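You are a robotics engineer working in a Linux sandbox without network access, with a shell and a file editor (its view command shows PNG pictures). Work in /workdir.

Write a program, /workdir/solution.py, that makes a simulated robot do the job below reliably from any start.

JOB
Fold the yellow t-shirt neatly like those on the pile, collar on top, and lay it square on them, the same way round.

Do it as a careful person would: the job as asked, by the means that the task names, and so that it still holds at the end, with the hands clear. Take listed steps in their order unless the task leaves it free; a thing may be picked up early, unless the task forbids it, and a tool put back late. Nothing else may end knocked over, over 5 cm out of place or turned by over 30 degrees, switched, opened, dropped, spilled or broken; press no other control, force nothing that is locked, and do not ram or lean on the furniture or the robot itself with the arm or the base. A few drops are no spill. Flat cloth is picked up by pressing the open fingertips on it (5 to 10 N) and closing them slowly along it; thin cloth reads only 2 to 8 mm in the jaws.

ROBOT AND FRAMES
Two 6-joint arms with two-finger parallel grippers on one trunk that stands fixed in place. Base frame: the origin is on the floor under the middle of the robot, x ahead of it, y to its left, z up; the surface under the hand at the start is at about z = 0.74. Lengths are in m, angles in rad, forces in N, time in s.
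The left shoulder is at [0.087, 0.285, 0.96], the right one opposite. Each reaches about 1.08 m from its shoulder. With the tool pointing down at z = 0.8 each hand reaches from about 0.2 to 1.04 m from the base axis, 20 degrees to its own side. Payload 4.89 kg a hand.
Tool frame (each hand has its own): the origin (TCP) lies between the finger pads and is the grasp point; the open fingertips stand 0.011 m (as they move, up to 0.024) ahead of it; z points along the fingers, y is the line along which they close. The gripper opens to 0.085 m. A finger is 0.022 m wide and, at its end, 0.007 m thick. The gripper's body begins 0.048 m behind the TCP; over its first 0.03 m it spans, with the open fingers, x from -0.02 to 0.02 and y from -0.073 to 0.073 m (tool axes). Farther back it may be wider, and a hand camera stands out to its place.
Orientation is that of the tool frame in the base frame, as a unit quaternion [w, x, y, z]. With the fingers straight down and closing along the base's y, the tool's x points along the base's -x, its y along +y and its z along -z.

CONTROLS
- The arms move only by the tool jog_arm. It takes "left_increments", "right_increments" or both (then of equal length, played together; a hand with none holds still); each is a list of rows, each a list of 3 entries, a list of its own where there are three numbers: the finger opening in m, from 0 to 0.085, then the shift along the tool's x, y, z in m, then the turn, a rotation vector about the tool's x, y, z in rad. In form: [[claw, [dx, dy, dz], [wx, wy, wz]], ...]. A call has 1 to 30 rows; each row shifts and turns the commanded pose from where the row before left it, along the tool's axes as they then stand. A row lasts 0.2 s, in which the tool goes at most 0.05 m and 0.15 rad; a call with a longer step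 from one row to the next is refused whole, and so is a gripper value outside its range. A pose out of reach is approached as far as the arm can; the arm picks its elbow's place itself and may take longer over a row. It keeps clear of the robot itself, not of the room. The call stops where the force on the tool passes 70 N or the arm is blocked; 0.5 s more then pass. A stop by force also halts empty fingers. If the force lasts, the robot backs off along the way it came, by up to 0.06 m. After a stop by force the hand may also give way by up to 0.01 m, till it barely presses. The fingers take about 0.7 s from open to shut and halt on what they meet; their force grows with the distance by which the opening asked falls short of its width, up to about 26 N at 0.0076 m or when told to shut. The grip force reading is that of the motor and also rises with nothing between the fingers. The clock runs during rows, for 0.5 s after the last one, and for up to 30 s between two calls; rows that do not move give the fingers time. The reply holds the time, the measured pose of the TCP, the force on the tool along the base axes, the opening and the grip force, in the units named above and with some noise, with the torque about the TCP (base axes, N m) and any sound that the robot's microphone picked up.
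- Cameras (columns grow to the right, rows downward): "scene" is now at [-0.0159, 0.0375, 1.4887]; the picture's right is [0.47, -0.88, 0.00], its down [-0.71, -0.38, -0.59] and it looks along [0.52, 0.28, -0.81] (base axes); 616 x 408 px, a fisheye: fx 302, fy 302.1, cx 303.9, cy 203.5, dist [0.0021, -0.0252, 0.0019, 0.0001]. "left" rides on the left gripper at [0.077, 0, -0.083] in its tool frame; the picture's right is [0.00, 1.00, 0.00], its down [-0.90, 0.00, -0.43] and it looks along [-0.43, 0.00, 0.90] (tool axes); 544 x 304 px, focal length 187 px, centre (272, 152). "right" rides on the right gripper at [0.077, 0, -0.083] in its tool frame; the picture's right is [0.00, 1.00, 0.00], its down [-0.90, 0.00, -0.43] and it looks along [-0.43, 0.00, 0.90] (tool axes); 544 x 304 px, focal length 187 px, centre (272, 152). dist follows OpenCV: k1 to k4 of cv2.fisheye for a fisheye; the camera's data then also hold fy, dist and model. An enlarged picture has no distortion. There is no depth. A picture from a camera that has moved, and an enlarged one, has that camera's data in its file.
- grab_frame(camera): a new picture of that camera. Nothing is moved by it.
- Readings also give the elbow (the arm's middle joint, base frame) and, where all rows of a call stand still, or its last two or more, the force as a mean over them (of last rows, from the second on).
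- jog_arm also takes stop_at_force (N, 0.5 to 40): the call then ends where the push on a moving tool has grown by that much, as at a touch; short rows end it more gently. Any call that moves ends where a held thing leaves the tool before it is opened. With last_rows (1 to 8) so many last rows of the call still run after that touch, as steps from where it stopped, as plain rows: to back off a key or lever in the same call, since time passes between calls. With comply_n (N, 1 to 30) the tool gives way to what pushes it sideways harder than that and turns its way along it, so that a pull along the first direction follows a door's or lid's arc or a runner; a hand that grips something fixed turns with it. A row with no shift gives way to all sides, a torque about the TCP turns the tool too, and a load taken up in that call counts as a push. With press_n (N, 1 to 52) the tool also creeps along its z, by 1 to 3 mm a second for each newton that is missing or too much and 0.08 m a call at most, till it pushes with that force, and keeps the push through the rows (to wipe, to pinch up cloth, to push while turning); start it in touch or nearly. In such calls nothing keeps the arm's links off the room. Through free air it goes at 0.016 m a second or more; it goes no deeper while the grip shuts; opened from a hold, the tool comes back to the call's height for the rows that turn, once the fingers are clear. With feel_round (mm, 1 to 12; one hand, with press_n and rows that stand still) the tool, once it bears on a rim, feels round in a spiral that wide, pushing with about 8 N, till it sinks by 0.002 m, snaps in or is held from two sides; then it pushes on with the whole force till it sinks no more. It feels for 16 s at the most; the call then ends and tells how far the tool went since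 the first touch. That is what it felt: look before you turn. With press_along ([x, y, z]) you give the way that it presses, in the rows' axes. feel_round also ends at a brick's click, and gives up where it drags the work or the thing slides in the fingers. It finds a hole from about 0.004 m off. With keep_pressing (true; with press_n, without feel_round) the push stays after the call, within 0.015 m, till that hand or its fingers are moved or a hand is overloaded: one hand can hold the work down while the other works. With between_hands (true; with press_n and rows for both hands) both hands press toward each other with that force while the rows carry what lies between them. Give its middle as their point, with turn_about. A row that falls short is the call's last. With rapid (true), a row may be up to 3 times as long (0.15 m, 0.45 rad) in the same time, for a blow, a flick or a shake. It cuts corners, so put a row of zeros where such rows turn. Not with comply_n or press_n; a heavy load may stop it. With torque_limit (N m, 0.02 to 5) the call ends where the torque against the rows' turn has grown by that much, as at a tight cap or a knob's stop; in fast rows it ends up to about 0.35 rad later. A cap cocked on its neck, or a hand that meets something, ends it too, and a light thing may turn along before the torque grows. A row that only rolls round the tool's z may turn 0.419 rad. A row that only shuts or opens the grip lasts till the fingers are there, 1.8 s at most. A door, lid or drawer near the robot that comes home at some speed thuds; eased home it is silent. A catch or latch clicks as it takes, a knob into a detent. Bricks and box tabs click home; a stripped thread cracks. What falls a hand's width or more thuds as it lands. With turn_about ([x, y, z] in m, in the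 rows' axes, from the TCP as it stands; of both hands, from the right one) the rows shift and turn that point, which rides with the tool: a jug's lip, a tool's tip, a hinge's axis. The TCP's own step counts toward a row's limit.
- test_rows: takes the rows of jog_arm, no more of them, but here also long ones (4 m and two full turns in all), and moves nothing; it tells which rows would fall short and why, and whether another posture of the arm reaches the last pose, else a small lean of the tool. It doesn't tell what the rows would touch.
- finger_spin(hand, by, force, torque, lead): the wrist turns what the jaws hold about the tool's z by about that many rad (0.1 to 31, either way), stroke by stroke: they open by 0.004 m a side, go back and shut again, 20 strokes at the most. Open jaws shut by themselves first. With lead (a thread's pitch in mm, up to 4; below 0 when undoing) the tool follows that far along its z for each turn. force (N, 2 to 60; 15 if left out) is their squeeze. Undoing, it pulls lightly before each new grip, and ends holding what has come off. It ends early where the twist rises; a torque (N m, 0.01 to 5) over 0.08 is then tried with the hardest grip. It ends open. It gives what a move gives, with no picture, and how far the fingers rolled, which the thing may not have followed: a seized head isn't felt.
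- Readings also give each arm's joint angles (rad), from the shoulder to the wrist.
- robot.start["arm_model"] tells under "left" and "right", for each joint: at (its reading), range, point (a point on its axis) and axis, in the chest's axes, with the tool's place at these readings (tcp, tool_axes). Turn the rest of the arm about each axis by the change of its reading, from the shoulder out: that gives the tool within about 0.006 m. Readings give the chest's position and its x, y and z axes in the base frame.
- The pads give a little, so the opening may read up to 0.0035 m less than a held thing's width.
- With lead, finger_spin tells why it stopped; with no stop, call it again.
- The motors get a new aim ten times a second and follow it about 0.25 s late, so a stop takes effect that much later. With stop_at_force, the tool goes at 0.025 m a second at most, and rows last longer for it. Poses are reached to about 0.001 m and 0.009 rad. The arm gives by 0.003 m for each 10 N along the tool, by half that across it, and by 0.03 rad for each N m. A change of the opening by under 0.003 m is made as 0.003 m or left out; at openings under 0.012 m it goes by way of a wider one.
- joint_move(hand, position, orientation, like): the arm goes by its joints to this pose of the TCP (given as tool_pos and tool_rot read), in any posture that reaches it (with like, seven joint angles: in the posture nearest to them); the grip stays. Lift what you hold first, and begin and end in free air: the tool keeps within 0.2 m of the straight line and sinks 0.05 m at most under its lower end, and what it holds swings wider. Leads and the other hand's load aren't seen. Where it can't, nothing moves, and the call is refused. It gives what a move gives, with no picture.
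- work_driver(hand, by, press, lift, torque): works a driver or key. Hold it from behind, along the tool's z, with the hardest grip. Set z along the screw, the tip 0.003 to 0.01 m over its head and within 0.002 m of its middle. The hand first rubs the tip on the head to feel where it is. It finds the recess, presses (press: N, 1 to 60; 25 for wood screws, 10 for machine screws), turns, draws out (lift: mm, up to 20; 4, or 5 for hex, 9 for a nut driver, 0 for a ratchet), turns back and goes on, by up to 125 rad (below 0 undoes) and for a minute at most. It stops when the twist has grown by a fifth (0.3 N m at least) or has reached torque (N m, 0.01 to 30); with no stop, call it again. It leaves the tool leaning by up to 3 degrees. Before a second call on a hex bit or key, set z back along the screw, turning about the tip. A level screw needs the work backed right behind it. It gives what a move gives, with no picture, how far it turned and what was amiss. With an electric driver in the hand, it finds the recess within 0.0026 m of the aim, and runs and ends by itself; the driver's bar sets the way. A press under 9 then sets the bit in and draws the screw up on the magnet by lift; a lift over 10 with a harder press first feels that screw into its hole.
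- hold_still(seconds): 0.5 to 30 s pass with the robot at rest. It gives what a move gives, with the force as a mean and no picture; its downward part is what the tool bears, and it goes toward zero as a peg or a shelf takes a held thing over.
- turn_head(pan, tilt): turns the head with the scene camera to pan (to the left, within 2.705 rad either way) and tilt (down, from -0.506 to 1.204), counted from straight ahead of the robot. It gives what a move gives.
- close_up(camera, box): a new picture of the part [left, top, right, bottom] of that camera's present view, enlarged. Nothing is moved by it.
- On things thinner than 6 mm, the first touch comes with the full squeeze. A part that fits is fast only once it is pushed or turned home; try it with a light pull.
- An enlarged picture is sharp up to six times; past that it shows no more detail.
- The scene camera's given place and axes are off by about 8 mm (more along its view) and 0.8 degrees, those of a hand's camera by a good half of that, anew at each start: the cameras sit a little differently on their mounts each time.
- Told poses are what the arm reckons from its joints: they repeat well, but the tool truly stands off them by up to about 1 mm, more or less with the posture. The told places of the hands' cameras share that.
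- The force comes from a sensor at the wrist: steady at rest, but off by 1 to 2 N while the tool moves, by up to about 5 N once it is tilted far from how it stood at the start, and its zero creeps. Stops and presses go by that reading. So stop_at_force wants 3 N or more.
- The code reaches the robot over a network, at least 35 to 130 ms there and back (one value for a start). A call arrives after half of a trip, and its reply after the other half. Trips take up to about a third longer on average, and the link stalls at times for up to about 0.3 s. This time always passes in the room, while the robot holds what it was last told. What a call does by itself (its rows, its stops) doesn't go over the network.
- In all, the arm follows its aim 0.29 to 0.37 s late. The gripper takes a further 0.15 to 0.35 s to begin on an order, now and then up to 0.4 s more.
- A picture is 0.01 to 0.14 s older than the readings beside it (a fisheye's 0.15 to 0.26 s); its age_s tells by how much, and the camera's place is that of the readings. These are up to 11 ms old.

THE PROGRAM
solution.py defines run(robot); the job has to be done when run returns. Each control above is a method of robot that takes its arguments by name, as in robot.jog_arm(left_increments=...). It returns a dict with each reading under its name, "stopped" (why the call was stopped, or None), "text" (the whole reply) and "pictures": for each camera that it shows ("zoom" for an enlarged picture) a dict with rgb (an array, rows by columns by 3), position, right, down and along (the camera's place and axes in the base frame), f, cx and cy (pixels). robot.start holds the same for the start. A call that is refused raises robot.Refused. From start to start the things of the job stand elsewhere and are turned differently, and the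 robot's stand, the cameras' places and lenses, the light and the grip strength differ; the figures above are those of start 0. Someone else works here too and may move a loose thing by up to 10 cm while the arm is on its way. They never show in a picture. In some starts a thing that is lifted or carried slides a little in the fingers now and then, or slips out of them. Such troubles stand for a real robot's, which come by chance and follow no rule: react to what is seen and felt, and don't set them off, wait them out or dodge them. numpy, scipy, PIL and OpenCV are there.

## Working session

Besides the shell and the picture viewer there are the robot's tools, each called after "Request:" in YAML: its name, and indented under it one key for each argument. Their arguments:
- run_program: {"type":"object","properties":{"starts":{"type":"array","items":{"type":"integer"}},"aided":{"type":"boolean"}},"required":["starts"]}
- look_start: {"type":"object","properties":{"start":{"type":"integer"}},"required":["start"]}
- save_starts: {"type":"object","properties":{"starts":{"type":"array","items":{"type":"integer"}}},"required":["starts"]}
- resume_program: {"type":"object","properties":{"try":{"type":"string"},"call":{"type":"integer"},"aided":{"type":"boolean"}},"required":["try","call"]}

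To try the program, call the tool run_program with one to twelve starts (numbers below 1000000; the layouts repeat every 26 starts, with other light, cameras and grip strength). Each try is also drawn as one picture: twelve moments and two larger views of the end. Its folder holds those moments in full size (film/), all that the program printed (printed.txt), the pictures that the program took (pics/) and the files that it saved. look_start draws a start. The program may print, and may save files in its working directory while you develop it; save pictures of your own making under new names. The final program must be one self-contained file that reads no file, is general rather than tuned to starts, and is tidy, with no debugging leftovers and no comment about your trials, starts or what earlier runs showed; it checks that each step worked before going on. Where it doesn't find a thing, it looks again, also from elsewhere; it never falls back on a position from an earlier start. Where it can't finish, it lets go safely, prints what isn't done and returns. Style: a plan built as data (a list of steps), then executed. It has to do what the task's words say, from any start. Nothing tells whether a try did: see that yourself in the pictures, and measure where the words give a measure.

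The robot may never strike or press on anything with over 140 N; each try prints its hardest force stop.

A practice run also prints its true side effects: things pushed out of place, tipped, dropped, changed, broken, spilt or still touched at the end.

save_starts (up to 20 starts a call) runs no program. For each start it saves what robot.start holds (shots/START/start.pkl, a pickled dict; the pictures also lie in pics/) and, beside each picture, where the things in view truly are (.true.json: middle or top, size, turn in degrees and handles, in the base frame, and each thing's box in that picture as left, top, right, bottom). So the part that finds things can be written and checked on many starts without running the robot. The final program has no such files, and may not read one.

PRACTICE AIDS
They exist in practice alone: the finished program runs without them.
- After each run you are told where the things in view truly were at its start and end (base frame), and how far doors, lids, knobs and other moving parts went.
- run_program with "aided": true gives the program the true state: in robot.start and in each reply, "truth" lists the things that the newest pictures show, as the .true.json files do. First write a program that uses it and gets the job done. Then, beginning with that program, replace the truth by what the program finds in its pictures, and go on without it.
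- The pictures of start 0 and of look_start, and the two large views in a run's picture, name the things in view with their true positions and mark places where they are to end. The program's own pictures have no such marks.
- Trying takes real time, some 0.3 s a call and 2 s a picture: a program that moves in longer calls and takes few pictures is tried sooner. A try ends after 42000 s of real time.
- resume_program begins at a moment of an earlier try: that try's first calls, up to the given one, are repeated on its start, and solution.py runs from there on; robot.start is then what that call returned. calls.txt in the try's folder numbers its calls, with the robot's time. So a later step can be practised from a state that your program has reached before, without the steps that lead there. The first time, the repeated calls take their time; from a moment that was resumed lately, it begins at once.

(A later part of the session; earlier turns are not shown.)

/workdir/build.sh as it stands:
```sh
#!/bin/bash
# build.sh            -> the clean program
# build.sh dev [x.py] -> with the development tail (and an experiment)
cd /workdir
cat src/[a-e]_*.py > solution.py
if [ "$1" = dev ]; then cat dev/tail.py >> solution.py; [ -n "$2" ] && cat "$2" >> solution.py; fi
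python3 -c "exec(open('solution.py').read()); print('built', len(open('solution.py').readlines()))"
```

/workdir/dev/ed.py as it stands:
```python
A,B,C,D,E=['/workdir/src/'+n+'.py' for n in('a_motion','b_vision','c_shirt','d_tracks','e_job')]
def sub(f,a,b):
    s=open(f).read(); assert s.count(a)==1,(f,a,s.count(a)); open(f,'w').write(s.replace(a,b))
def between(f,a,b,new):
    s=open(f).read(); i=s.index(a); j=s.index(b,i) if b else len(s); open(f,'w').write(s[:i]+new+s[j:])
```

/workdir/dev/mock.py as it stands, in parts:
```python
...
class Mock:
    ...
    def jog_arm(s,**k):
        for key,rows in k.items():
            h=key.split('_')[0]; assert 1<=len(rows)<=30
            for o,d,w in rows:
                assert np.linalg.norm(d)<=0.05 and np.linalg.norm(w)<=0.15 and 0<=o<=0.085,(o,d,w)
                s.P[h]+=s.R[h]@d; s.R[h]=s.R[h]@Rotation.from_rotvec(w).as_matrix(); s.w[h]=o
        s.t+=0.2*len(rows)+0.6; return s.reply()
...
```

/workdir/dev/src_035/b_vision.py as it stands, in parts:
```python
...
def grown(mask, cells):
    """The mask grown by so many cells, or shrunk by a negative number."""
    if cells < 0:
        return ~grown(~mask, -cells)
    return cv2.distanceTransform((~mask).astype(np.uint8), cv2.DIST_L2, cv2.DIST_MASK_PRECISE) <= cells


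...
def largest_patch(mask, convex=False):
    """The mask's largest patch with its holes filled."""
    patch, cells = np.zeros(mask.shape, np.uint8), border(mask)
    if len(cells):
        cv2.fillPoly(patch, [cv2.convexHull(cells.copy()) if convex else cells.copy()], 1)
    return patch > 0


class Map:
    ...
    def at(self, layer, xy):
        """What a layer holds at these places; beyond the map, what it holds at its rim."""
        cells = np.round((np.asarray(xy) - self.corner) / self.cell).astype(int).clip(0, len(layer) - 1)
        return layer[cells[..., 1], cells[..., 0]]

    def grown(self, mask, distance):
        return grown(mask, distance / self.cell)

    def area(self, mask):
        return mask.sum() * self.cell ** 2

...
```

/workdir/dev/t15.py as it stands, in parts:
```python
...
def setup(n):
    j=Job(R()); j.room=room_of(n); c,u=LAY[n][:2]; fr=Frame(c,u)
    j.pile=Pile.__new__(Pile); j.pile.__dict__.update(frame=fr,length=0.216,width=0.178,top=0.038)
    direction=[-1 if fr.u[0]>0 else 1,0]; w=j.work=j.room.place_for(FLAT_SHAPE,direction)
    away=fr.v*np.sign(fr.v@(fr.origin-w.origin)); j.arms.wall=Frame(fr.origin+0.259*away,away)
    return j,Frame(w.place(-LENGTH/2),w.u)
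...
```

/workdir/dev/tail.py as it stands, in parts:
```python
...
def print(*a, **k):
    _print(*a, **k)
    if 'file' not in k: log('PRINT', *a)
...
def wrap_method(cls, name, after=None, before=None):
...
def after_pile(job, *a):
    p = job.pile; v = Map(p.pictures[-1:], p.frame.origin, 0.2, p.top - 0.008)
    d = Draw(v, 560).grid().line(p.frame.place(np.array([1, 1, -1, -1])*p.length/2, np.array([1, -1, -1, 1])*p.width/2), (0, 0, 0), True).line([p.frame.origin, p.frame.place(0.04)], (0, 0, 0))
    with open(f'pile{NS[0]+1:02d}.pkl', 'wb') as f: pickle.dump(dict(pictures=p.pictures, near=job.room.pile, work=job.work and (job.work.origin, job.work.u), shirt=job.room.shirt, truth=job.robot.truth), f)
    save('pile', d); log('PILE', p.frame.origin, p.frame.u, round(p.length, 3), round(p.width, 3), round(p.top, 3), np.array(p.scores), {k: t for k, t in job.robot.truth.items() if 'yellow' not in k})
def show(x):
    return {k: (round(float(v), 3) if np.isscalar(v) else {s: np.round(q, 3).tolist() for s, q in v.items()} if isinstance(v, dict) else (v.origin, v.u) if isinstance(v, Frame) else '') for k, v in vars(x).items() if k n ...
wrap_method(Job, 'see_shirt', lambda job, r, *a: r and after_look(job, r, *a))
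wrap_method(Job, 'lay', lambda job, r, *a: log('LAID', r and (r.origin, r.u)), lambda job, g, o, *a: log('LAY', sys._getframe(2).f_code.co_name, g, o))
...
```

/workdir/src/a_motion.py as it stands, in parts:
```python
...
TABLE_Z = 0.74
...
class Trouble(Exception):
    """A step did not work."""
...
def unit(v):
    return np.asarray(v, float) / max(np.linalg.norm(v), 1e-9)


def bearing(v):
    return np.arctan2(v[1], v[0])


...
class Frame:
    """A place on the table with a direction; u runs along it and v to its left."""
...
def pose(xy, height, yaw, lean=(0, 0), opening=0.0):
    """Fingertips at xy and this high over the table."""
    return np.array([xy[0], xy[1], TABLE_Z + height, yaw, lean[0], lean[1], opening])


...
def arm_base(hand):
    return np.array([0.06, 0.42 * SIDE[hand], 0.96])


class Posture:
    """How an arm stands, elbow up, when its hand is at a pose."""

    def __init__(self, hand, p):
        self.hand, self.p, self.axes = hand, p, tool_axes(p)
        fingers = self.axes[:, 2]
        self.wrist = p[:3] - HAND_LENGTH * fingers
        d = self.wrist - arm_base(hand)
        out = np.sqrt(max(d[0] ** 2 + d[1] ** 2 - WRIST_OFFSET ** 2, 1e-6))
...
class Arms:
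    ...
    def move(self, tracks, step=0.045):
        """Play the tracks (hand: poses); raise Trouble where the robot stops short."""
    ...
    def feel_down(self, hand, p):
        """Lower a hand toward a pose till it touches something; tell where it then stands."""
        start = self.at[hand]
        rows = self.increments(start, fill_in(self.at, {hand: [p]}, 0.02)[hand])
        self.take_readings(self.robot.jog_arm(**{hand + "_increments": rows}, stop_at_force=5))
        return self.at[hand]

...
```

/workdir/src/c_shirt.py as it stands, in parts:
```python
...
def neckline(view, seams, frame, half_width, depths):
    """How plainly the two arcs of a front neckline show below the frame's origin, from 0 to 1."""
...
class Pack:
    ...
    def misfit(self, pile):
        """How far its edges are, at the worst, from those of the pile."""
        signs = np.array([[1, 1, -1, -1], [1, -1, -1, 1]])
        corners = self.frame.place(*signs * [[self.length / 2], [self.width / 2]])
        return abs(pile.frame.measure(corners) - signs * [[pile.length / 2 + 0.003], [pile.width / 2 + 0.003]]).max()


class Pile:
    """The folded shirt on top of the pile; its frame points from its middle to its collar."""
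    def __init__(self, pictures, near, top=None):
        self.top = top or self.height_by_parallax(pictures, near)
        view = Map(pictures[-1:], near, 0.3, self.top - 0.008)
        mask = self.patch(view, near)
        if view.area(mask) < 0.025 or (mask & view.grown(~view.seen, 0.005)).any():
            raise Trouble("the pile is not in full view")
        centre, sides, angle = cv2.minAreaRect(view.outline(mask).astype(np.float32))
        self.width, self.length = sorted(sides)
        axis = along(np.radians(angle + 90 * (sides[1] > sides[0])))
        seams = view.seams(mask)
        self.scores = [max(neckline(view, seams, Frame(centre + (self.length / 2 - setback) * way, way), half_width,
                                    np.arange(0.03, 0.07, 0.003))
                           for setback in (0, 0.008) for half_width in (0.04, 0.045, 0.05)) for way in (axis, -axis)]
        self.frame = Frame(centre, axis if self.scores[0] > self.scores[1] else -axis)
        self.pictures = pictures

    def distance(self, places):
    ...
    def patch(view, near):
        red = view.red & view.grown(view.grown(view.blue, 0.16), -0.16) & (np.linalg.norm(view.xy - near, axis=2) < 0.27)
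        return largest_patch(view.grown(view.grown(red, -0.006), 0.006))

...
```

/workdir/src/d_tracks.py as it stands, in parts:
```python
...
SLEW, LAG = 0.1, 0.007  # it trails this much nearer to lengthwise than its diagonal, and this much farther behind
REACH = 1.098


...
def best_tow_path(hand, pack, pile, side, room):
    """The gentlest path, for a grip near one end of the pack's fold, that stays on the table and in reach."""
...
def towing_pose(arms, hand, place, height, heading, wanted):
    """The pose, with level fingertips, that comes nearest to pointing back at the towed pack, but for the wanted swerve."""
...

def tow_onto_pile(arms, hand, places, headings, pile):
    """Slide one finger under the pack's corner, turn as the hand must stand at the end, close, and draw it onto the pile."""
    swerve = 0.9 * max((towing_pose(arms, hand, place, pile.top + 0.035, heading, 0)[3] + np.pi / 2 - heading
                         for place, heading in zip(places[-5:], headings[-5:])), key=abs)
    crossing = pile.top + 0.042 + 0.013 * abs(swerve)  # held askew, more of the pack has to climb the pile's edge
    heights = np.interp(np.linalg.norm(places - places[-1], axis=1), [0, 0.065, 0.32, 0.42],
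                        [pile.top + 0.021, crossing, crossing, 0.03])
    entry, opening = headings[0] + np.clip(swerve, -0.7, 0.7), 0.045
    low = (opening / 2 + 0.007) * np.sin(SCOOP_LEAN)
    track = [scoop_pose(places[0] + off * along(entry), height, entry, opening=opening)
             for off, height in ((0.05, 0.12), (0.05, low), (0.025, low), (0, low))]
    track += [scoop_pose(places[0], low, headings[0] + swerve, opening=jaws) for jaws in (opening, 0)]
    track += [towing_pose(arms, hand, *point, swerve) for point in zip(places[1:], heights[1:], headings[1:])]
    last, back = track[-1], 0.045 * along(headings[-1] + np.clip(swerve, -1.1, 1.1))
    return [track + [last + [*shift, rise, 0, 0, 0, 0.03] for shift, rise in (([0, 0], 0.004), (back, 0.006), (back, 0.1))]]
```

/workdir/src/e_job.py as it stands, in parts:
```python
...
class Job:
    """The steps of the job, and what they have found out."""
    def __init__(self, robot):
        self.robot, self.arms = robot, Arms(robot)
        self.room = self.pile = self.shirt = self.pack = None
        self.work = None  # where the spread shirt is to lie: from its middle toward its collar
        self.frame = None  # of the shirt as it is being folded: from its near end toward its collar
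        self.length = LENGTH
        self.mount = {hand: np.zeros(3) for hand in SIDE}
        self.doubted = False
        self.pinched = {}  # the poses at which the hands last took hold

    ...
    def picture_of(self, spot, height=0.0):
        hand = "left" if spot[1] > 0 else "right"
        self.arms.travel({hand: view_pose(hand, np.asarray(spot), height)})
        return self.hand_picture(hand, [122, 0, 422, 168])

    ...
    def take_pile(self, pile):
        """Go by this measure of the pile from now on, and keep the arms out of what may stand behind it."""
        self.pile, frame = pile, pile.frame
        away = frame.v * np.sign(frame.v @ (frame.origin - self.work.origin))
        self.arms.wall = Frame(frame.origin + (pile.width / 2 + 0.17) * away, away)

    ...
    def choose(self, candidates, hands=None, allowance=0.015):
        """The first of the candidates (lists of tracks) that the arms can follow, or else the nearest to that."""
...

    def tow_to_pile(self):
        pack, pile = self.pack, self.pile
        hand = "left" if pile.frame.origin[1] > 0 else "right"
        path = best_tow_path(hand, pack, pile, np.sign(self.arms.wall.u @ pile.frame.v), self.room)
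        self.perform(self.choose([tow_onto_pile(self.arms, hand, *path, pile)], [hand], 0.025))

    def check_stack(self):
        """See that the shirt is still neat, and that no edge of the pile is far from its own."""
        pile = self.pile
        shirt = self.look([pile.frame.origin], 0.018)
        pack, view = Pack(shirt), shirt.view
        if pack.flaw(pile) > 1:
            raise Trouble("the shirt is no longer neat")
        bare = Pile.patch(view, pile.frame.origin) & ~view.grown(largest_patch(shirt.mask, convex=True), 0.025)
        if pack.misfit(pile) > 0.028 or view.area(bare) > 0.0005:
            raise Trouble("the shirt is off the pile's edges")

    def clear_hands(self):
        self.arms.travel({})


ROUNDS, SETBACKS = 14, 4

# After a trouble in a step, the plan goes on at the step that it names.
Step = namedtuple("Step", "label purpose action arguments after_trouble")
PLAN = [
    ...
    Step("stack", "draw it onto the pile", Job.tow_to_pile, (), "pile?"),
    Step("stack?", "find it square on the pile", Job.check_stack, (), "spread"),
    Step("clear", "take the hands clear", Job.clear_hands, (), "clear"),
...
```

```bash
cd /workdir; cp -r src dev/src_039; cat > dev/ed40.py <<'EOF'
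exec(open('/workdir/dev/ed.py').read())
between(D,'def tow_onto_pile','    crossing =','''def final_swerve(arms, hand, places, headings, pile):
    """How far askew the hand must stand at the end of a tow."""
    return 0.9 * max((towing_pose(arms, hand, place, pile.top + 0.035, heading, 0)[3] + np.pi / 2 - heading
                      for place, heading in zip(places[-5:], headings[-5:])), key=abs)


def tow_onto_pile(arms, hand, places, headings, swerve, pile):
    """Slide one finger under the pack's corner, swerve as the hand must at the end, close, and draw it onto the pile."""
''')
between(E,'    def tow_to_pile','    def check_stack','''    def tow_to_pile(self):
        pack, pile = self.pack, self.pile
        hand = nearer_hand(pile.frame.origin)
        path = best_tow_path(hand, pack, pile, self.far_side(), self.room)
        self.swerve = final_swerve(self.arms, hand, *path, pile)
        self.perform(self.choose([tow_onto_pile(self.arms, hand, *path, self.swerve, pile)], [hand], 0.025))

    def far_side(self):
        """The side of the pile, 1 for its left, that is away from the work place."""
        return np.sign(self.arms.wall.u @ self.pile.frame.v)

    def smooth_fold(self):
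        """A hand that tows askew leaves the fold arched; stroke its free corner outward."""
        if abs(self.swerve) < ASKEW:
            return
        arms, pile, outward = self.arms, self.pile, -self.far_side() * self.pile.frame.v
        hand, corner = nearer_hand(pile.frame.origin), pile.frame.place(-0.085) + 0.06 * outward
        ahead = unit(corner - arm_base(hand)[:2])
        high, low, down = (pose(corner, pile.top + height, bearing(ahead), 0.7 * ahead, 0.02) for height in (0.14, 0.035, 0))
        high[3] = low[3] = down[3] = bearing(ahead) - np.pi * np.round(Posture(hand, down).roll / np.pi)
        arms.move({hand: [high, low]})
        end = arms.feel_down(hand, down) + np.r_[0.012 * outward, np.zeros(5)]
        arms.move({hand: [end, end + 0.08 * np.eye(7)[2]]})

''')
sub(E,'''        hand = "left" if spot[1] > 0 else "right"
''','''        hand = nearer_hand(spot)
''')
sub(A,'''class Posture:''','''def nearer_hand(place):
    return "left" if place[1] > 0 else "right"


class Posture:''')
sub(E,'''        self.doubted = False
''','''        self.doubted = False  # whether the last grip was given up for a shirt that seemed moved
        self.swerve = 0.0  # how far askew the hand stood as it towed
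''')
sub(E,'''    Step("stack?",''','''    Step("smooth", "smooth its fold", Job.smooth_fold, (), "stack?"),
    Step("stack?",''')
sub(D,'REACH = 1.098\n','REACH, ASKEW = 1.098, 0.9\n')
sub(C,'''        self.scores = [max(neckline(view, seams, Frame(centre + (self.length / 2 - setback) * way, way), half_width,
                                    np.arange(0.03, 0.07, 0.003))
                           for setback in (0, 0.008) for half_width in (0.04, 0.045, 0.05)) for way in (axis, -axis)]
        self.frame = Frame(centre, axis if self.scores[0] > self.scores[1] else -axis)
        self.pictures = pictures
''','''
        def likeness(way):
            return max(neckline(view, seams, Frame(centre + (self.length / 2 - setback) * way, way), half_width,
                                np.arange(0.03, 0.07, 0.003)) for setback in (0, 0.008) for half_width in (0.04, 0.045, 0.05))

        self.frame = Frame(centre, max((axis, -axis), key=likeness))
''')
T='/workdir/dev/tail.py'
sub(T,", np.array(p.scores)","")
sub(T,"wrap_method(Job, 'see_shirt'","wrap_method(Pile, '__init__', lambda s, r, pictures, *a: setattr(s, 'pictures', pictures))\nwrap_method(Job, 'see_shirt'")
EOF
python3 dev/ed40.py; ./build.sh; cat dev/t13.py | head -30
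cat > dev/t24.py <<'EOF'
exec(open('/workdir/dev/t15.py').read().split("if __name__")[0])
for n in range(26):
    j,tg=setup(n); j.take_pile(j.pile)
    j.pack=types.SimpleNamespace(frame=Frame(tg.place(0.105),-tg.u),length=0.205,width=0.178)
    res=[]
    def perform(o):
        h,ps=next(iter(o.items())); res.append((h,ps[-1], Posture(h,ps[-1]).roll)); j.arms.at[h]=ps[-1].copy()
    j.perform=perform; j.tow_to_pile()
    h=res[0][0]; corner=j.pile.frame.place(-0.085,-j.far_side()*0.06); ahead=unit(corner-arm_base(h)[:2]); d=pose(corner,j.pile.top,bearing(ahead),0.7*ahead,0.02)
    print(n,j.pile.frame.origin,'swerve %.2f'%j.swerve,res[0],'stroke roll %.2f strain %.3f'%(Posture(h,d).roll,Posture(h,d).strain),d[3],flush=True)
EOF
time python3 dev/t24.py
```

```text
built 1418
"""offline: can the arms do every move in every layout?"""
exec(open('/workdir/dev/lib.py').read())
import pickle,time,types
from multiprocessing import Pool
LAY=pickle.load(open('dev/layouts.pkl','rb'))
class R:
    start={h+k:v for h in SIDE for k,v in (('_tool_pos',np.array([0.5,0.3*SIDE[h],1.0])),('_tool_rot',[0,0,1,0]),('_grip_width',0.085))}
    Refused=KeyError
def room_of(n):
    for run in sorted(glob.glob('runs/02*')+glob.glob('runs/01[789]*'))[::-1]:
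        if int(run.split('start')[1])%26==n:
            fs=sorted(glob.glob(run+'/pics/*scene*.png'))
            if len(fs)>1: return Room([load(fs[1])])
def one(n):
    j=Job(R()); j.room=room_of(n); c,u=LAY[n][:2]; fr=Frame(c,u)
    j.pile=types.SimpleNamespace(frame=fr,length=0.216,width=0.178,top=0.038)
    direction=[-1 if fr.u[0]>0 else 1,0]; w=j.work=Frame(j.room.work_place(direction),direction)
    away=fr.v*np.sign(fr.v@(fr.origin-w.origin)); j.arms.wall=Frame(fr.origin+0.259*away,away)
    F=lambda *c:min(round(j.arms.assign(t)[1]*1000) for t in c); out=[]
    tg=Frame(w.place(-LENGTH/2),w.u); line=Frame(w.origin-[np.clip(w.origin[0]-0.48,0.17,0.22),0.03],[1,0])
    out+=['drag',F(*[drag_out(j.room.shirt,along(1.5),line,-1.65,h) for h in (0.57,0.52)])]
    for sy in (1,-1):
        C=Frame(line.place(0.25,0.07*sy),[0,sy]); g={s:Grip(C.place(-0.025,0.07*s),unit(C.u+0.6*s*C.v),0.015) for s in(1,-1)}
        out+=['neck',[F(*[lay_out(g,C.u,f,tg,sp) for sp in(0.2,0.35)]) for f in(-1,1)]]
    g={s:Grip(tg.place(0.37,0.13*s),unit(tg.u+0.6*s*tg.v),0.05) for s in(1,-1)}
    out+=['top',F(*[lay_out(g,tg.u,1,tg,sp) for sp in(0,0.2)])]
    out+=['side',[F(*[[fold_over(tg.place(u,s*e),-s*tg.v,e-0.098,sp) for u,e in((0.03,0.157),(0.335,0.21))] for sp in(0.13,0.08,0.04)]) for s in(1,-1)]]
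    out+=['over',F(*[fold_top_down(tg,0.427,{0.068:0.415,-0.068:0.415},sp) for sp in(0.15,0.25,0.35)])]
    pk=types.SimpleNamespace(frame=Frame(tg.place(0.105),-tg.u),length=0.218,width=0.183); hand='left' if c[1]>0 else 'right'; side=np.sign(away@fr.v)
    t=time.time(); P,H=best_tow_path(hand,pk,j.pile,side,j.room); a=Frame(P[0],along(H[0])); mid=P[-1]-np.linalg.norm(a.origin-pk.frame.origin)*along(H[-1]); tr=tow_onto_pile(j.arms,hand,P,H,j.pile)
0 [ 0.695 -0.515] swerve -0.09 ('right', array([ 0.567, -0.615,  0.899, -1.038,  0.775,  0.457,  0.03 ]), np.float64(0.01838352438784363)) stroke roll 0.28 strain 0.000 -0.06637750813249699
1 [ 0.445 -0.665] swerve 0.00 ('right', array([ 0.319, -0.768,  0.899, -0.938,  0.645,  0.473,  0.03 ]), np.float64(0.8758076447717573)) stroke roll 0.70 strain 0.126 -0.5577304526311161
2 [ 1.138 -0.65 ] swerve -1.53 ('right', array([ 1.065, -0.764,  0.899,  1.289,  1.008, -0.292,  0.03 ]), np.float64(1.68304214364746)) stroke roll 0.12 strain 0.000 -0.2502918302926917
3 [ 0.545 -0.665] swerve 0.00 ('right', array([ 0.419, -0.768,  0.899, -0.938,  0.645,  0.473,  0.03 ]), np.float64(0.645326097500682)) stroke roll 0.41 strain 0.013 -0.43726204629153664
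4 [ 0.495 -0.764] swerve 0.00 ('right', array([ 0.369, -0.867,  0.899, -0.938,  0.645,  0.473,  0.03 ]), np.float64(0.7712740767615218)) stroke roll 0.40 strain 0.001 -0.68568680022083
5 [ 0.595 -0.714] swerve 0.00 ('right', array([ 0.469, -0.817,  0.899, -0.938,  0.645,  0.473,  0.03 ]), np.float64(0.5531213828418595)) stroke roll 0.32 strain 0.000 -0.48307247629127664
6 [ 0.495 -0.665] swerve 0.00 ('right', array([ 0.369, -0.768,  0.899, -0.938,  0.645,  0.473,  0.03 ]), np.float64(0.7627749155258816)) stroke roll 0.52 strain 0.067 -0.49079915184418343
7 [ 0.695 -0.315] swerve -0.54 ('right', array([ 0.56 , -0.396,  0.899,  1.603,  0.9  ,  0.029,  0.03 ]), np.float64(1.8614620119294036)) stroke roll 0.26 strain 0.000 0.2894797106641773
8 [ 1.138 -0.509] swerve -1.53 ('right', array([ 1.086, -0.641,  0.899,  1.489,  0.947, -0.078,  0.03 ]), np.float64(1.7640585123899069)) stroke roll 0.13 strain 0.000 -0.11070061266674826
9 [ 0.645 -0.715] swerve 0.00 ('right', array([ 0.519, -0.818,  0.899, -0.938,  0.645,  0.473,  0.03 ]), np.float64(0.4461162357614348)) stroke roll 0.28 strain 0.000 -0.44260396712926103
10 [ 1.138 -0.58 ] swerve -1.53 ('right', array([ 1.08 , -0.709,  0.899,  1.389,  0.983, -0.181,  0.03 ]), np.float64(1.7245785797783098)) stroke roll 0.13 strain 0.000 -0.18188374854147954
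11 [ 0.495 -0.765] swerve 0.00 ('right', array([ 0.369, -0.868,  0.899, -0.938,  0.645,  0.473,  0.03 ]), np.float64(0.7713446545635214)) stroke roll 0.39 strain 0.000 -0.6874010399642335
12 [ 0.695 -0.914] swerve 0.00 ('right', array([ 0.569, -1.017,  0.899, -0.938,  0.645,  0.473,  0.03 ]), np.float64(0.46797198537706564)) stroke roll 0.20 strain 0.000 -0.670639992480049
13 [ 0.445 -0.615] swerve 0.00 ('right', array([ 0.319, -0.718,  0.899, -0.938,  0.645,  0.473,  0.03 ]), np.float64(0.8836694507955563)) stroke roll 0.89 strain 0.149 -0.42828686445357866
14 [0.805 0.715] swerve 0.00 ('left', array([ 0.931,  0.818,  0.899, -0.938,  0.222,  0.113,  0.03 ]), np.float64(-1.511533274743996)) stroke roll -0.15 strain 0.000 0.2772471934593667
15 [ 0.445 -0.565] swerve 0.00 ('right', array([ 0.319, -0.668,  0.899, -0.938,  0.645,  0.473,  0.03 ]), np.float64(0.8937205155277927)) stroke roll 1.20 strain 0.113 -0.2816171182060042
16 [0.805 0.615] swerve 0.00 ('left', array([ 0.931,  0.718,  0.899, -0.938,  0.146,  0.019,  0.03 ]), np.float64(-1.4258828966407615)) stroke roll -0.15 strain 0.000 0.16279081451229624
17 [ 0.495 -0.614] swerve 0.00 ('right', array([ 0.369, -0.717,  0.899, -0.938,  0.645,  0.473,  0.03 ]), np.float64(0.7568029488366439)) stroke roll 0.59 strain 0.095 -0.3703526955354351
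18 [ 0.495 -0.664] swerve 0.00 ('right', array([ 0.369, -0.767,  0.899, -0.938,  0.645,  0.473,  0.03 ]), np.float64(0.7626704718316135)) stroke roll 0.52 strain 0.068 -0.48856749012680767
19 [ 1.138 -0.438] swerve -1.53 ('right', array([ 1.086, -0.57 ,  0.899,  1.489,  0.897, -0.074,  0.03 ]), np.float64(1.7224290430479021)) stroke roll 0.13 strain 0.000 -0.038374904924566376
20 [ 0.645 -0.715] swerve 0.00 ('right', array([ 0.519, -0.818,  0.899, -0.938,  0.645,  0.473,  0.03 ]), np.float64(0.44611623576145276)) stroke roll 0.28 strain 0.000 -0.44260396712926103
21 [0.705 0.715] swerve 0.00 ('left', array([ 0.831,  0.818,  0.899, -0.938, -0.029, -0.067,  0.03 ]), np.float64(-1.5824976263133204)) stroke roll -0.17 strain 0.000 0.3128783544305238
22 [ 0.545 -0.664] swerve 0.00 ('right', array([ 0.419, -0.767,  0.899, -0.938,  0.645,  0.473,  0.03 ]), np.float64(0.6449678672476511)) stroke roll 0.41 strain 0.013 -0.43520304840050694
23 [ 0.445 -0.665] swerve 0.00 ('right', array([ 0.319, -0.768,  0.899, -0.938,  0.645,  0.473,  0.03 ]), np.float64(0.8758076447717573)) stroke roll 0.70 strain 0.126 -0.5577304526311161
24 [ 0.395 -0.615] swerve 0.00 ('right', array([ 0.269, -0.718,  0.899, -0.938,  0.645,  0.473,  0.03 ]), np.float64(1.0023369005690685)) stroke roll 1.56 strain 0.069 -0.5014896676531801
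25 [0.755 0.665] swerve 0.00 ('left', array([ 0.881,  0.768,  0.899, -0.938,  0.06 , -0.025,  0.03 ]), np.float64(-1.505128692761644)) stroke roll -0.16 strain 0.000 0.2343877717837043
real	0m17.116s
user	0m17.164s
sys	0m0.247s
```

```bash
cd /workdir; cat > dev/ed41.py <<'EOF'
exec(open('/workdir/dev/ed.py').read())
sub(E,'''        high[3] = low[3] = down[3] = bearing(ahead) - np.pi * np.round(Posture(hand, down).roll / np.pi)
''','')
between(E,'        bare = Pile.patch','    def clear_hands','''        eye = view.pictures[0]["position"] - np.r_[pile.frame.origin, TABLE_Z + view.height]
        parallax = 0.008 * np.linalg.norm(eye[:2]) / eye[2]
        bare = Pile.patch(view, pile.frame.origin) & ~view.grown(largest_patch(shirt.mask, convex=True), 0.025 + parallax)
        if pack.misfit(pile) > 0.027 + parallax or view.area(bare) > 0.0005:
            raise Trouble("the shirt is off the pile's edges")

''')
EOF
python3 dev/ed41.py; ./build.sh; (time python3 dev/mock.py 3) 2>&1 | tail -22 & (python3 dev/mock.py 8 2>&1 | tail -12 > /tmp/m8.txt) ; wait; cat /tmp/m8.txt
```

```text
built 1419
lay t=72
lay t=95
   spread t=100
fold_in t=108
   left t=108
   left? t=113
fold_in t=121
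   right t=121
   right? t=129
   strip? t=129
   top t=137
   pile? t=141
   pack? t=144
   stack t=160
   smooth t=160
   stack? t=163
   clear t=165
Done: the folded shirt lies on the pile.

real	0m10.459s
user	0m9.751s
sys	0m0.559s
    PLAN=[s._replace(action=lambda j,*a,s=s:(s.action(j,*a),print('  ',s.label,'t=%.0f'%m.t),
                                             ~~~~~~~~^^^^^^
  File "/workdir/src/e_job.py", line 425, in smooth_fold
    end = arms.feel_down(hand, down) + np.r_[0.012 * outward, np.zeros(5)]
          ~~~~~~~~~~~~~~^^^^^^^^^^^^
  File "/workdir/src/a_motion.py", line 242, in feel_down
    self.take_readings(self.robot.jog_arm(**{hand + "_increments": rows}, stop_at_force=5))
                       ~~~~~~~~~~~~~~~~~~^^^^^^^^^^^^^^^^^^^^^^^^^^^^^^^^^^^^^^^^^^^^^^^^^
  File "/workdir/dev/mock.py", line 14, in jog_arm
    h=key.split('_')[0]; assert 1<=len(rows)<=30
                                   ~~~^^^^^^
TypeError: object of type 'int' has no len()
```

```bash
cd /workdir; sed -i "s/        for key,rows in k.items():/        k.pop('stop_at_force',0)\n        for key,rows in k.items():/" dev/mock.py; (python3 dev/mock.py 8 2>&1 | tail -6) ; (python3 dev/mock.py 12 2>&1 | tail -3); ./build.sh; grep -n "open(\|exec(" solution.py; head -c 1500 runs/036_start80/calls.txt; ls runs/036_start80/pics | head
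```

```text
   pack? t=155
   stack t=174
   smooth t=180
   stack? t=182
   clear t=185
Done: the folded shirt lies on the pile.
   stack? t=174
   clear t=178
Done: the folded shirt lies on the pile.
built 1419
1 0.1 s grab_frame
2 0.3 s grab_frame
3 2.8 s jog_arm
4 4.1 s turn_head
5 5.2 s hold_still
6 5.3 s grab_frame
7 8.3 s jog_arm
8 8.4 s close_up
9 10.1 s jog_arm
10 10.2 s close_up
11 13.8 s jog_arm
12 13.8 s close_up
13 18.3 s jog_arm
14 18.4 s close_up
15 21.2 s jog_arm
16 28.0 s jog_arm
17 35.0 s jog_arm
18 37.8 s jog_arm
19 37.9 s close_up
20 40.0 s jog_arm
21 40.1 s close_up
22 44.8 s jog_arm
23 44.9 s close_up
24 47.8 s jog_arm
25 51.2 s jog_arm
26 55.1 s jog_arm
27 55.2 s close_up
28 59.3 s jog_arm
29 59.4 s close_up
30 64.0 s jog_arm
31 64.1 s close_up
32 67.2 s jog_arm
33 67.3 s close_up
34 74.4 s jog_arm
35 79.5 s jog_arm
36 80.5 s jog_arm
37 81.6 s jog_arm
38 86.8 s jog_arm
39 90.7 s jog_arm
40 90.8 s close_up
41 92.9 s jog_arm
42 93.0 s close_up
43 95.7 s jog_arm
44 95.9 s close_up
45 102.9 s jog_arm
46 107.0 s jog_arm
47 108.0 s jog_arm
48 109.0 s jog_arm
49 110.0 s jog_arm
50 111.0 s jog_arm
51 112.0 s jog_arm
52 117.2 s jog_arm
53 120.4 s jog_arm
54 120.5 s close_up
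55 122.6 s jog_arm
56 122.7 s close_up
57 126.9 s jog_arm
58 127.0 s close_up
59 134.1 s jog_arm
60 138.3 s jog_arm
61 141.0 s jog_arm
62 144.7 s jog_arm
63 144.8 s close_up
64 146.8 s jog_arm
65 146.9 s close_up
66 150.1 s jog_arm
67 150.2 s close_up
68 157.4 s jog_arm
69 161.0 s jog_arm
70 163.8 s jog_arm
71 164.0 s close_up
72 166.0 s jog_arm
73 166.1 s close_up
74 170.7 s jog_arm
75 170.8 s close_up
76 175.2 s jog_arm
77 179.6 s jog_arm
78 183.4 s jog_arm
79 183.5 s close_up
80 187.3 s jog_arm
81 000_left.json
000_left.png
000_right.json
000_right.png
000_scene.json
000_scene.png
001_left.json
001_left.png
002_right.json
002_right.png
```

Request:
run_program:
  starts: [260,261,262,263,264,265,266,267,268,269,274,272]
  aided: false

```text
start 260: the program ran to its end; ended at 558 s after 240 calls; force stops 0; side effects: none; picture: runs/040_start260/film.png
truly, at the start (base frame, m): yellow t-shirt middle [0.766, 0.18, 0.774], its own corners (two of the hem, then the upper outer ends) [[0.749, 0.148, 0.741], [0.75, 0.207, 0.741], [0.722, 0.27, 0.741], [0.817, 0.136, 0.741]], the middle of its top edge [0.763, 0.211, 0.803], 18% lying open
truly, at the end (base frame, m): yellow t-shirt middle [0.68, -0.516, 0.794], its own corners (two of the hem, then the upper outer ends) [[0.797, -0.457, 0.798], [0.804, -0.548, 0.794], [0.692, -0.48, 0.797], [0.677, -0.519, 0.788]], the middle of its top edge [0.761, -0.519, 0.787], 28% lying open
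While spreading the shirt: the fingers closed on nothing.
While spreading the shirt: the fingers closed on nothing.
While spreading the shirt: the fingers closed on nothing.
While spreading the shirt: the cloth slipped out of the fingers.
Could not spread the shirt flat and face down: the shirt would not lie flat.
Done: the folded shirt lies on the pile.

start 261: the program ran to its end; ended at 210 s after 94 calls; force stops 0; side effects: none; picture: runs/040_start261/film.png
truly, at the start (base frame, m): yellow t-shirt middle [0.523, 0.015, 0.774], its own corners (two of the hem, then the upper outer ends) [[0.492, -0.005, 0.741], [0.521, 0.047, 0.741], [0.525, 0.115, 0.741], [0.547, -0.047, 0.741]], the middle of its top edge [0.534, 0.044, 0.803], 17% lying open
truly, at the end (base frame, m): yellow t-shirt middle [0.421, -0.673, 0.794], its own corners (two of the hem, then the upper outer ends) [[0.549, -0.639, 0.797], [0.545, -0.684, 0.798], [0.431, -0.629, 0.795], [0.395, -0.682, 0.786]], the middle of its top edge [0.506, -0.677, 0.792], 29% lying open; folded red t-shirt middle [0.445, -0.665, 0.771], turned -89.0 degrees
Done: the folded shirt lies on the pile.

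start 262: the program ran to its end; ended at 251 s after 106 calls; force stops 0; side effects: none; picture: runs/040_start262/film.png
truly, at the start (base frame, m): yellow t-shirt middle [0.696, -0.197, 0.774], its own corners (two of the hem, then the upper outer ends) [[0.702, -0.233, 0.741], [0.667, -0.185, 0.741], [0.606, -0.153, 0.741], [0.763, -0.201, 0.741]], the middle of its top edge [0.675, -0.175, 0.803], 17% lying open
truly, at the end (base frame, m): yellow t-shirt middle [1.117, -0.659, 0.796], its own corners (two of the hem, then the upper outer ends) [[1.179, -0.55, 0.797], [1.238, -0.604, 0.8], [1.12, -0.682, 0.796], [1.133, -0.667, 0.797]], the middle of its top edge [1.186, -0.619, 0.801], 27% lying open
Done: the folded shirt lies on the pile.

start 263: the program ran to its end; ended at 214 s after 88 calls; force stops 0; side effects: none; picture: runs/040_start263/film.png
truly, at the start (base frame, m): yellow t-shirt middle [0.593, 0.069, 0.774], its own corners (two of the hem, then the upper outer ends) [[0.576, 0.036, 0.741], [0.576, 0.096, 0.741], [0.546, 0.158, 0.741], [0.644, 0.026, 0.741]], the middle of its top edge [0.589, 0.1, 0.803], 17% lying open
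truly, at the end (base frame, m): yellow t-shirt middle [0.526, -0.657, 0.793], its own corners (two of the hem, then the upper outer ends) [[0.652, -0.625, 0.797], [0.643, -0.685, 0.792], [0.516, -0.618, 0.794], [0.499, -0.682, 0.786]], the middle of its top edge [0.601, -0.651, 0.79], 29% lying open
Done: the folded shirt lies on the pile.

start 264: the program ran to its end; ended at 211 s after 92 calls; force stops 0; side effects: none; picture: runs/040_start264/film.png
truly, at the start (base frame, m): yellow t-shirt middle [0.588, -0.145, 0.774], its own corners (two of the hem, then the upper outer ends) [[0.564, -0.172, 0.741], [0.579, -0.115, 0.741], [0.566, -0.047, 0.741], [0.627, -0.199, 0.741]], the middle of its top edge [0.592, -0.114, 0.803], 17% lying open
truly, at the end (base frame, m): yellow t-shirt middle [0.474, -0.773, 0.794], its own corners (two of the hem, then the upper outer ends) [[0.59, -0.733, 0.792], [0.589, -0.812, 0.791], [0.466, -0.766, 0.79], [0.472, -0.804, 0.788]], the middle of its top edge [0.567, -0.773, 0.788], 29% lying open
Done: the folded shirt lies on the pile.

start 265: the program ran to its end; ended at 265 s after 117 calls; force stops 0; side effects: none; picture: runs/040_start265/film.png
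truly, at the start (base frame, m): yellow t-shirt middle [0.656, -0.021, 0.774], its own corners (two of the hem, then the upper outer ends) [[0.635, -0.051, 0.741], [0.642, 0.008, 0.741], [0.62, 0.073, 0.741], [0.702, -0.069, 0.741]], the middle of its top edge [0.655, 0.01, 0.803], 18% lying open
truly, at the end (base frame, m): yellow t-shirt middle [0.573, -0.707, 0.794], its own corners (two of the hem, then the upper outer ends) [[0.714, -0.677, 0.791], [0.699, -0.715, 0.798], [0.573, -0.674, 0.794], [0.523, -0.716, 0.786]], the middle of its top edge [0.653, -0.709, 0.79], 29% lying open
Done: the folded shirt lies on the pile.

start 266: the program ran to its end; ended at 280 s after 129 calls; force stops 0; side effects: none; picture: runs/040_start266/film.png
truly, at the start (base frame, m): yellow t-shirt middle [0.563, 0.04, 0.774], its own corners (two of the hem, then the upper outer ends) [[0.545, 0.008, 0.741], [0.547, 0.067, 0.741], [0.52, 0.13, 0.741], [0.613, -0.005, 0.741]], the middle of its top edge [0.561, 0.071, 0.803], 17% lying open
truly, at the end (base frame, m): yellow t-shirt middle [0.484, -0.674, 0.794], its own corners (two of the hem, then the upper outer ends) [[0.614, -0.664, 0.794], [0.608, -0.706, 0.793], [0.478, -0.637, 0.803], [0.461, -0.692, 0.786]], the middle of its top edge [0.559, -0.674, 0.789], 28% lying open
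Done: the folded shirt lies on the pile.

start 267: the program ran to its end; ended at 904 s after 363 calls; force stops 0; side effects: none; picture: runs/040_start267/film.png
truly, at the start (base frame, m): yellow t-shirt middle [0.717, 0.376, 0.774], its own corners (two of the hem, then the upper outer ends) [[0.691, 0.35, 0.741], [0.709, 0.406, 0.741], [0.699, 0.474, 0.741], [0.753, 0.319, 0.741]], the middle of its top edge [0.722, 0.406, 0.803], 18% lying open
truly, at the end (base frame, m): yellow t-shirt middle [0.695, -0.332, 0.793], its own corners (two of the hem, then the upper outer ends) [[0.83, -0.284, 0.767], [0.821, -0.376, 0.793], [0.704, -0.315, 0.795], [0.662, -0.386, 0.791]], the middle of its top edge [0.775, -0.343, 0.788], 29% lying open; folded red t-shirt middle [0.695, -0.316, 0.771], turned -90.0 degrees; folded teal t-shirt middle [0.705, -0.311, 0.75], turned -91.0 degrees
Could not find it square on the pile: the shirt is off the pile's edges.
Could not find it square on the pile: the shirt is off the pile's edges.
Done: the folded shirt lies on the pile.

start 268: the program ran to its end; ended at 277 s after 114 calls; force stops 0; side effects: none; picture: runs/040_start268/film.png
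truly, at the start (base frame, m): yellow t-shirt middle [0.665, -0.011, 0.774], its own corners (two of the hem, then the upper outer ends) [[0.657, -0.046, 0.741], [0.643, 0.011, 0.741], [0.599, 0.064, 0.741], [0.726, -0.04, 0.741]], the middle of its top edge [0.654, 0.018, 0.803], 17% lying open
truly, at the end (base frame, m): yellow t-shirt middle [1.135, -0.522, 0.794], its own corners (two of the hem, then the upper outer ends) [[1.192, -0.406, 0.79], [1.251, -0.47, 0.795], [1.138, -0.553, 0.792], [1.178, -0.548, 0.791]], the middle of its top edge [1.193, -0.465, 0.787], 30% lying open
Done: the folded shirt lies on the pile.

start 269: the program ran to its end; ended at 254 s after 103 calls; force stops 0; side effects: none; picture: runs/040_start269/film.png
truly, at the start (base frame, m): yellow t-shirt middle [0.705, -0.012, 0.774], its own corners (two of the hem, then the upper outer ends) [[0.697, -0.048, 0.741], [0.681, 0.01, 0.741], [0.637, 0.062, 0.741], [0.765, -0.04, 0.741]], the middle of its top edge [0.693, 0.017, 0.803], 17% lying open
truly, at the end (base frame, m): yellow t-shirt middle [0.623, -0.721, 0.794], its own corners (two of the hem, then the upper outer ends) [[0.753, -0.698, 0.792], [0.746, -0.746, 0.794], [0.631, -0.698, 0.805], [0.594, -0.751, 0.789]], the middle of its top edge [0.702, -0.713, 0.793], 28% lying open
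Done: the folded shirt lies on the pile.

start 274: the program ran to its end; ended at 287 s after 130 calls; force stops 0; side effects: none; picture: runs/040_start274/film.png
truly, at the start (base frame, m): yellow t-shirt middle [0.729, 0.1, 0.774], its own corners (two of the hem, then the upper outer ends) [[0.758, 0.123, 0.741], [0.734, 0.068, 0.741], [0.737, 0.0, 0.741], [0.7, 0.159, 0.741]], the middle of its top edge [0.721, 0.07, 0.803], 17% lying open
truly, at the end (base frame, m): yellow t-shirt middle [0.826, 0.723, 0.793], its own corners (two of the hem, then the upper outer ends) [[0.702, 0.686, 0.8], [0.71, 0.752, 0.795], [0.816, 0.687, 0.797], [0.837, 0.706, 0.786]], the middle of its top edge [0.745, 0.748, 0.793], 31% lying open
Done: the folded shirt lies on the pile.

start 272: the program ran to its end; ended at 330 s after 145 calls; force stops 0; side effects: none; picture: runs/040_start272/film.png
truly, at the start (base frame, m): yellow t-shirt middle [0.7, -0.233, 0.774], its own corners (two of the hem, then the upper outer ends) [[0.683, -0.265, 0.741], [0.684, -0.206, 0.741], [0.656, -0.143, 0.741], [0.751, -0.277, 0.741]], the middle of its top edge [0.697, -0.202, 0.803], 18% lying open
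truly, at the end (base frame, m): yellow t-shirt middle [0.677, -0.919, 0.793], its own corners (two of the hem, then the upper outer ends) [[0.808, -0.894, 0.799], [0.797, -0.938, 0.796], [0.668, -0.897, 0.804], [0.658, -0.967, 0.796]], the middle of its top edge [0.757, -0.919, 0.787], 29% lying open
Done: the folded shirt lies on the pile.
```

```bash
cd /workdir; cp solution.py dev/solution_040.py; cp -r src dev/src_040; ls runs/040_start261 runs/040_start261/film; ls runs/040_start261/pics | tail -8; cat runs/040_start261/pics/$(ls runs/040_start261/pics | grep json | tail -1); cat dev/lib.py; cat dev/draw.py; cat dev/mine.py
```

```text
runs/040_start261:
calls.txt
film
film.png
pics
printed.txt
solution.py

runs/040_start261/film:
00_0s.png
01_13s.png
02_26s.png
03_48s.png
04_61s.png
05_83s.png
06_95s.png
07_117s.png
08_132s.png
09_164s.png
10_185s.png
11_210s.png
107_zoom.json
107_zoom.png
110_zoom.json
110_zoom.png
112_zoom.json
112_zoom.png
118_zoom.json
118_zoom.png
{"position": [0.3671, -0.6693, 1.2436], "right": [0.0026, 1.0, -0.0027], "down": [0.9035, -0.0012, 0.4286], "along": [0.4286, -0.0036, -0.9035], "f": 338.1, "cx": 272.0, "cy": 275.0, "age_s": 0.043}"""offline helpers: src/ plus loading and drawing"""
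import sys,glob,json,os
sys.path.insert(0,'/workdir/dev')
for _f in sorted(glob.glob('/workdir/src/[a-y]_*.py')): exec(compile(open(_f).read(),_f,'exec'))
from geo import load
np.set_printoptions(precision=3,suppress=True,linewidth=170)
class Draw:
    def __init__(s,view,size=500,rgb=None):
        s.v=view; s.n=size; a=(view.rgb if rgb is None else rgb).clip(0,255).astype(np.uint8)
        s.k=size/len(a); s.im=np.ascontiguousarray(cv2.resize(a.transpose(1,0,2)[::-1,::-1],(size,size),interpolation=cv2.INTER_CUBIC))
    def px(s,p):
        q=((np.asarray(p)[...,:2]-s.v.corner)/s.v.cell+0.5)*s.k
        return np.round(np.stack([s.n-q[...,1],s.n-q[...,0]],-1)-0.5).astype(np.int32)
    def dot(s,p,c=(255,0,0),r=3,t=None):
        cv2.circle(s.im,tuple(map(int,s.px(p))),r,c,-1)
        if t is not None: cv2.putText(s.im,str(t),tuple(map(int,s.px(p)+4)),0,0.45,c,1)
        return s
    def line(s,ps,c=(255,0,0),closed=False): cv2.polylines(s.im,[s.px(np.array(ps))],closed,c,1); return s
    def mask(s,m,c=(255,0,0)):
        for k in cv2.findContours(m.astype(np.uint8),cv2.RETR_LIST,cv2.CHAIN_APPROX_NONE)[0]: s.line(s.v.corner+s.v.cell*k[:,0],c,True)
        return s
    def text(s,t,row=1):
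        for c,w in(((0,0,0),3),((255,255,255),1)): cv2.putText(s.im,str(t),(4,16*row+14),0,0.45,c,w)
        return s
    def grid(s,step=0.1):
        for k in range(-15,20):
            c,r=s.px([k*step,k*step])
            if 0<=r<s.n: s.im[r,::5]=0; cv2.putText(s.im,f'{k*step:.2f}',(0,int(r)-2),0,0.33,(0,0,0),1)
            if 0<=c<s.n: s.im[::5,c]=0; cv2.putText(s.im,f'{k*step:.2f}',(int(c)+2,s.n-3),0,0.33,(0,0,0),1)
        return s
def sheet(ims,cols,name='/workdir/dev/v.png'):
    ims=[getattr(i,'im',i) for i in ims]; ims+= [np.zeros_like(ims[0])]*(-len(ims)%cols)
    cv2.imwrite(name,np.vstack([np.hstack(ims[i:i+cols]) for i in range(0,len(ims),cols)])[...,::-1])
class Draw:
    def __init__(s,view,size=500,rgb=None):
        s.v=view; s.n=size; a=(view.rgb if rgb is None else rgb).clip(0,255).astype(np.uint8)
        s.k=size/len(a); s.im=np.ascontiguousarray(cv2.resize(a.transpose(1,0,2)[::-1,::-1],(size,size),interpolation=cv2.INTER_CUBIC))
    def px(s,p):
        q=((np.asarray(p)[...,:2]-s.v.corner)/s.v.cell+0.5)*s.k
        return np.round(np.stack([s.n-q[...,1],s.n-q[...,0]],-1)-0.5).astype(np.int32)
    def dot(s,p,c=(255,0,0),r=3,t=None):
        cv2.circle(s.im,tuple(map(int,s.px(p))),r,c,-1)
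        if t is not None: cv2.putText(s.im,str(t),tuple(map(int,s.px(p)+4)),0,0.45,c,1)
        return s
    def line(s,ps,c=(255,0,0),closed=False): cv2.polylines(s.im,[s.px(np.array(ps))],closed,c,1); return s
    def mask(s,m,c=(255,0,0)):
        for k in cv2.findContours(m.astype(np.uint8),cv2.RETR_LIST,cv2.CHAIN_APPROX_NONE)[0]: s.line(s.v.corner+s.v.cell*k[:,0],c,True)
        return s
    def text(s,t,row=1):
        for c,w in(((0,0,0),3),((255,255,255),1)): cv2.putText(s.im,str(t),(4,16*row+14),0,0.45,c,w)
        return s
    def grid(s,step=0.1):
        for k in range(-15,20):
            c,r=s.px([k*step,k*step])
            if 0<=r<s.n: s.im[r,::5]=0; cv2.putText(s.im,f'{k*step:.2f}',(0,int(r)-2),0,0.33,(0,0,0),1)
            if 0<=c<s.n: s.im[::5,c]=0; cv2.putText(s.im,f'{k*step:.2f}',(int(c)+2,s.n-3),0,0.33,(0,0,0),1)
        return s
def sheet(ims,cols,name='/workdir/dev/v.png'):
    ims=[getattr(i,'im',i) for i in ims]; ims+= [np.zeros_like(ims[0])]*(-len(ims)%cols)
    cv2.imwrite(name,np.vstack([np.hstack(ims[i:i+cols]) for i in range(0,len(ims),cols)])[...,::-1])
"""annotated thumbnails of every look of a run: mine.py run [first last] ; cached in dev/cache"""
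exec(open('/workdir/dev/lib.py').read())
import pickle,re
from numpy import array
def looks(run):
    out={}; cur=None
    for l in open(run+'/log.txt'):
        m=re.match(r'\[ *\d+\] LOOK (\d+)',l)
        if m: cur=int(m.group(1)); out[cur]={'file':glob.glob(f'{run}/look{cur:02d}_*.pkl')[0],'act':None,'note':''}
        elif cur and 'PERFORM' in l and out[cur]['act'] is None: out[cur]['act']=eval(re.sub(r'\s+',' ',l.split('PERFORM')[1]))
        elif cur and ' LAY ' in l: out[cur]['note']+=l.split(' LAY ')[1].split()[0][7:]+' '
        elif cur and 'PRINT' in l: out[cur]['note']+=l.split(':')[-1].strip()[:28]
    return out
def shirt_of(D,half=0.4):
    v=Map(D['pictures'],D['middle'],half,D['args'][1]); cloth=v.yellow
    if True:
        top=largest_patch(v.grown(v.grown(v.blue,0.2),-0.2)); cloth=cloth&v.grown(top|~v.seen,0.02)
    return Shirt(v,largest_patch(cloth))
if __name__=='__main__':
    run=sys.argv[1]; a,b=(int(x) for x in sys.argv[2:4]) if len(sys.argv)>3 else (0,999); ims=[]
    for k,L in looks(run).items():
        if not a<=k<=b: continue
        D=pickle.load(open(L['file'],'rb')); s=shirt_of(D); C=s.collar()
        d=Draw(Map(D['pictures'],D['middle'],0.28),236); t=D['tee']
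        if t: d.dot(t['neck'],(0,0,255),2); [d.dot(p,(0,128,0) if j<2 else (255,0,255),2) for j,p in enumerate(t['own_corners'])]
        d.text(f"{k} {t and t['lies_open']}",0)
        if C:
            S=Spread(s,C.frame); d.line([s.outline[C.ends[1]],s.outline[C.ends[-1]]],(255,0,0)); d.text(f"{'up' if C.face_up else 'dn'} {'free %.1f'%S.flaw() if S.drawn_out else ''}",1)
        for h,p in (L['act'] or {}).items(): d.dot(p[:2],(255,0,0),3)
        if L['note']: d.text(L['note'],13)
        ims.append(d)
    sheet(ims,8)
```

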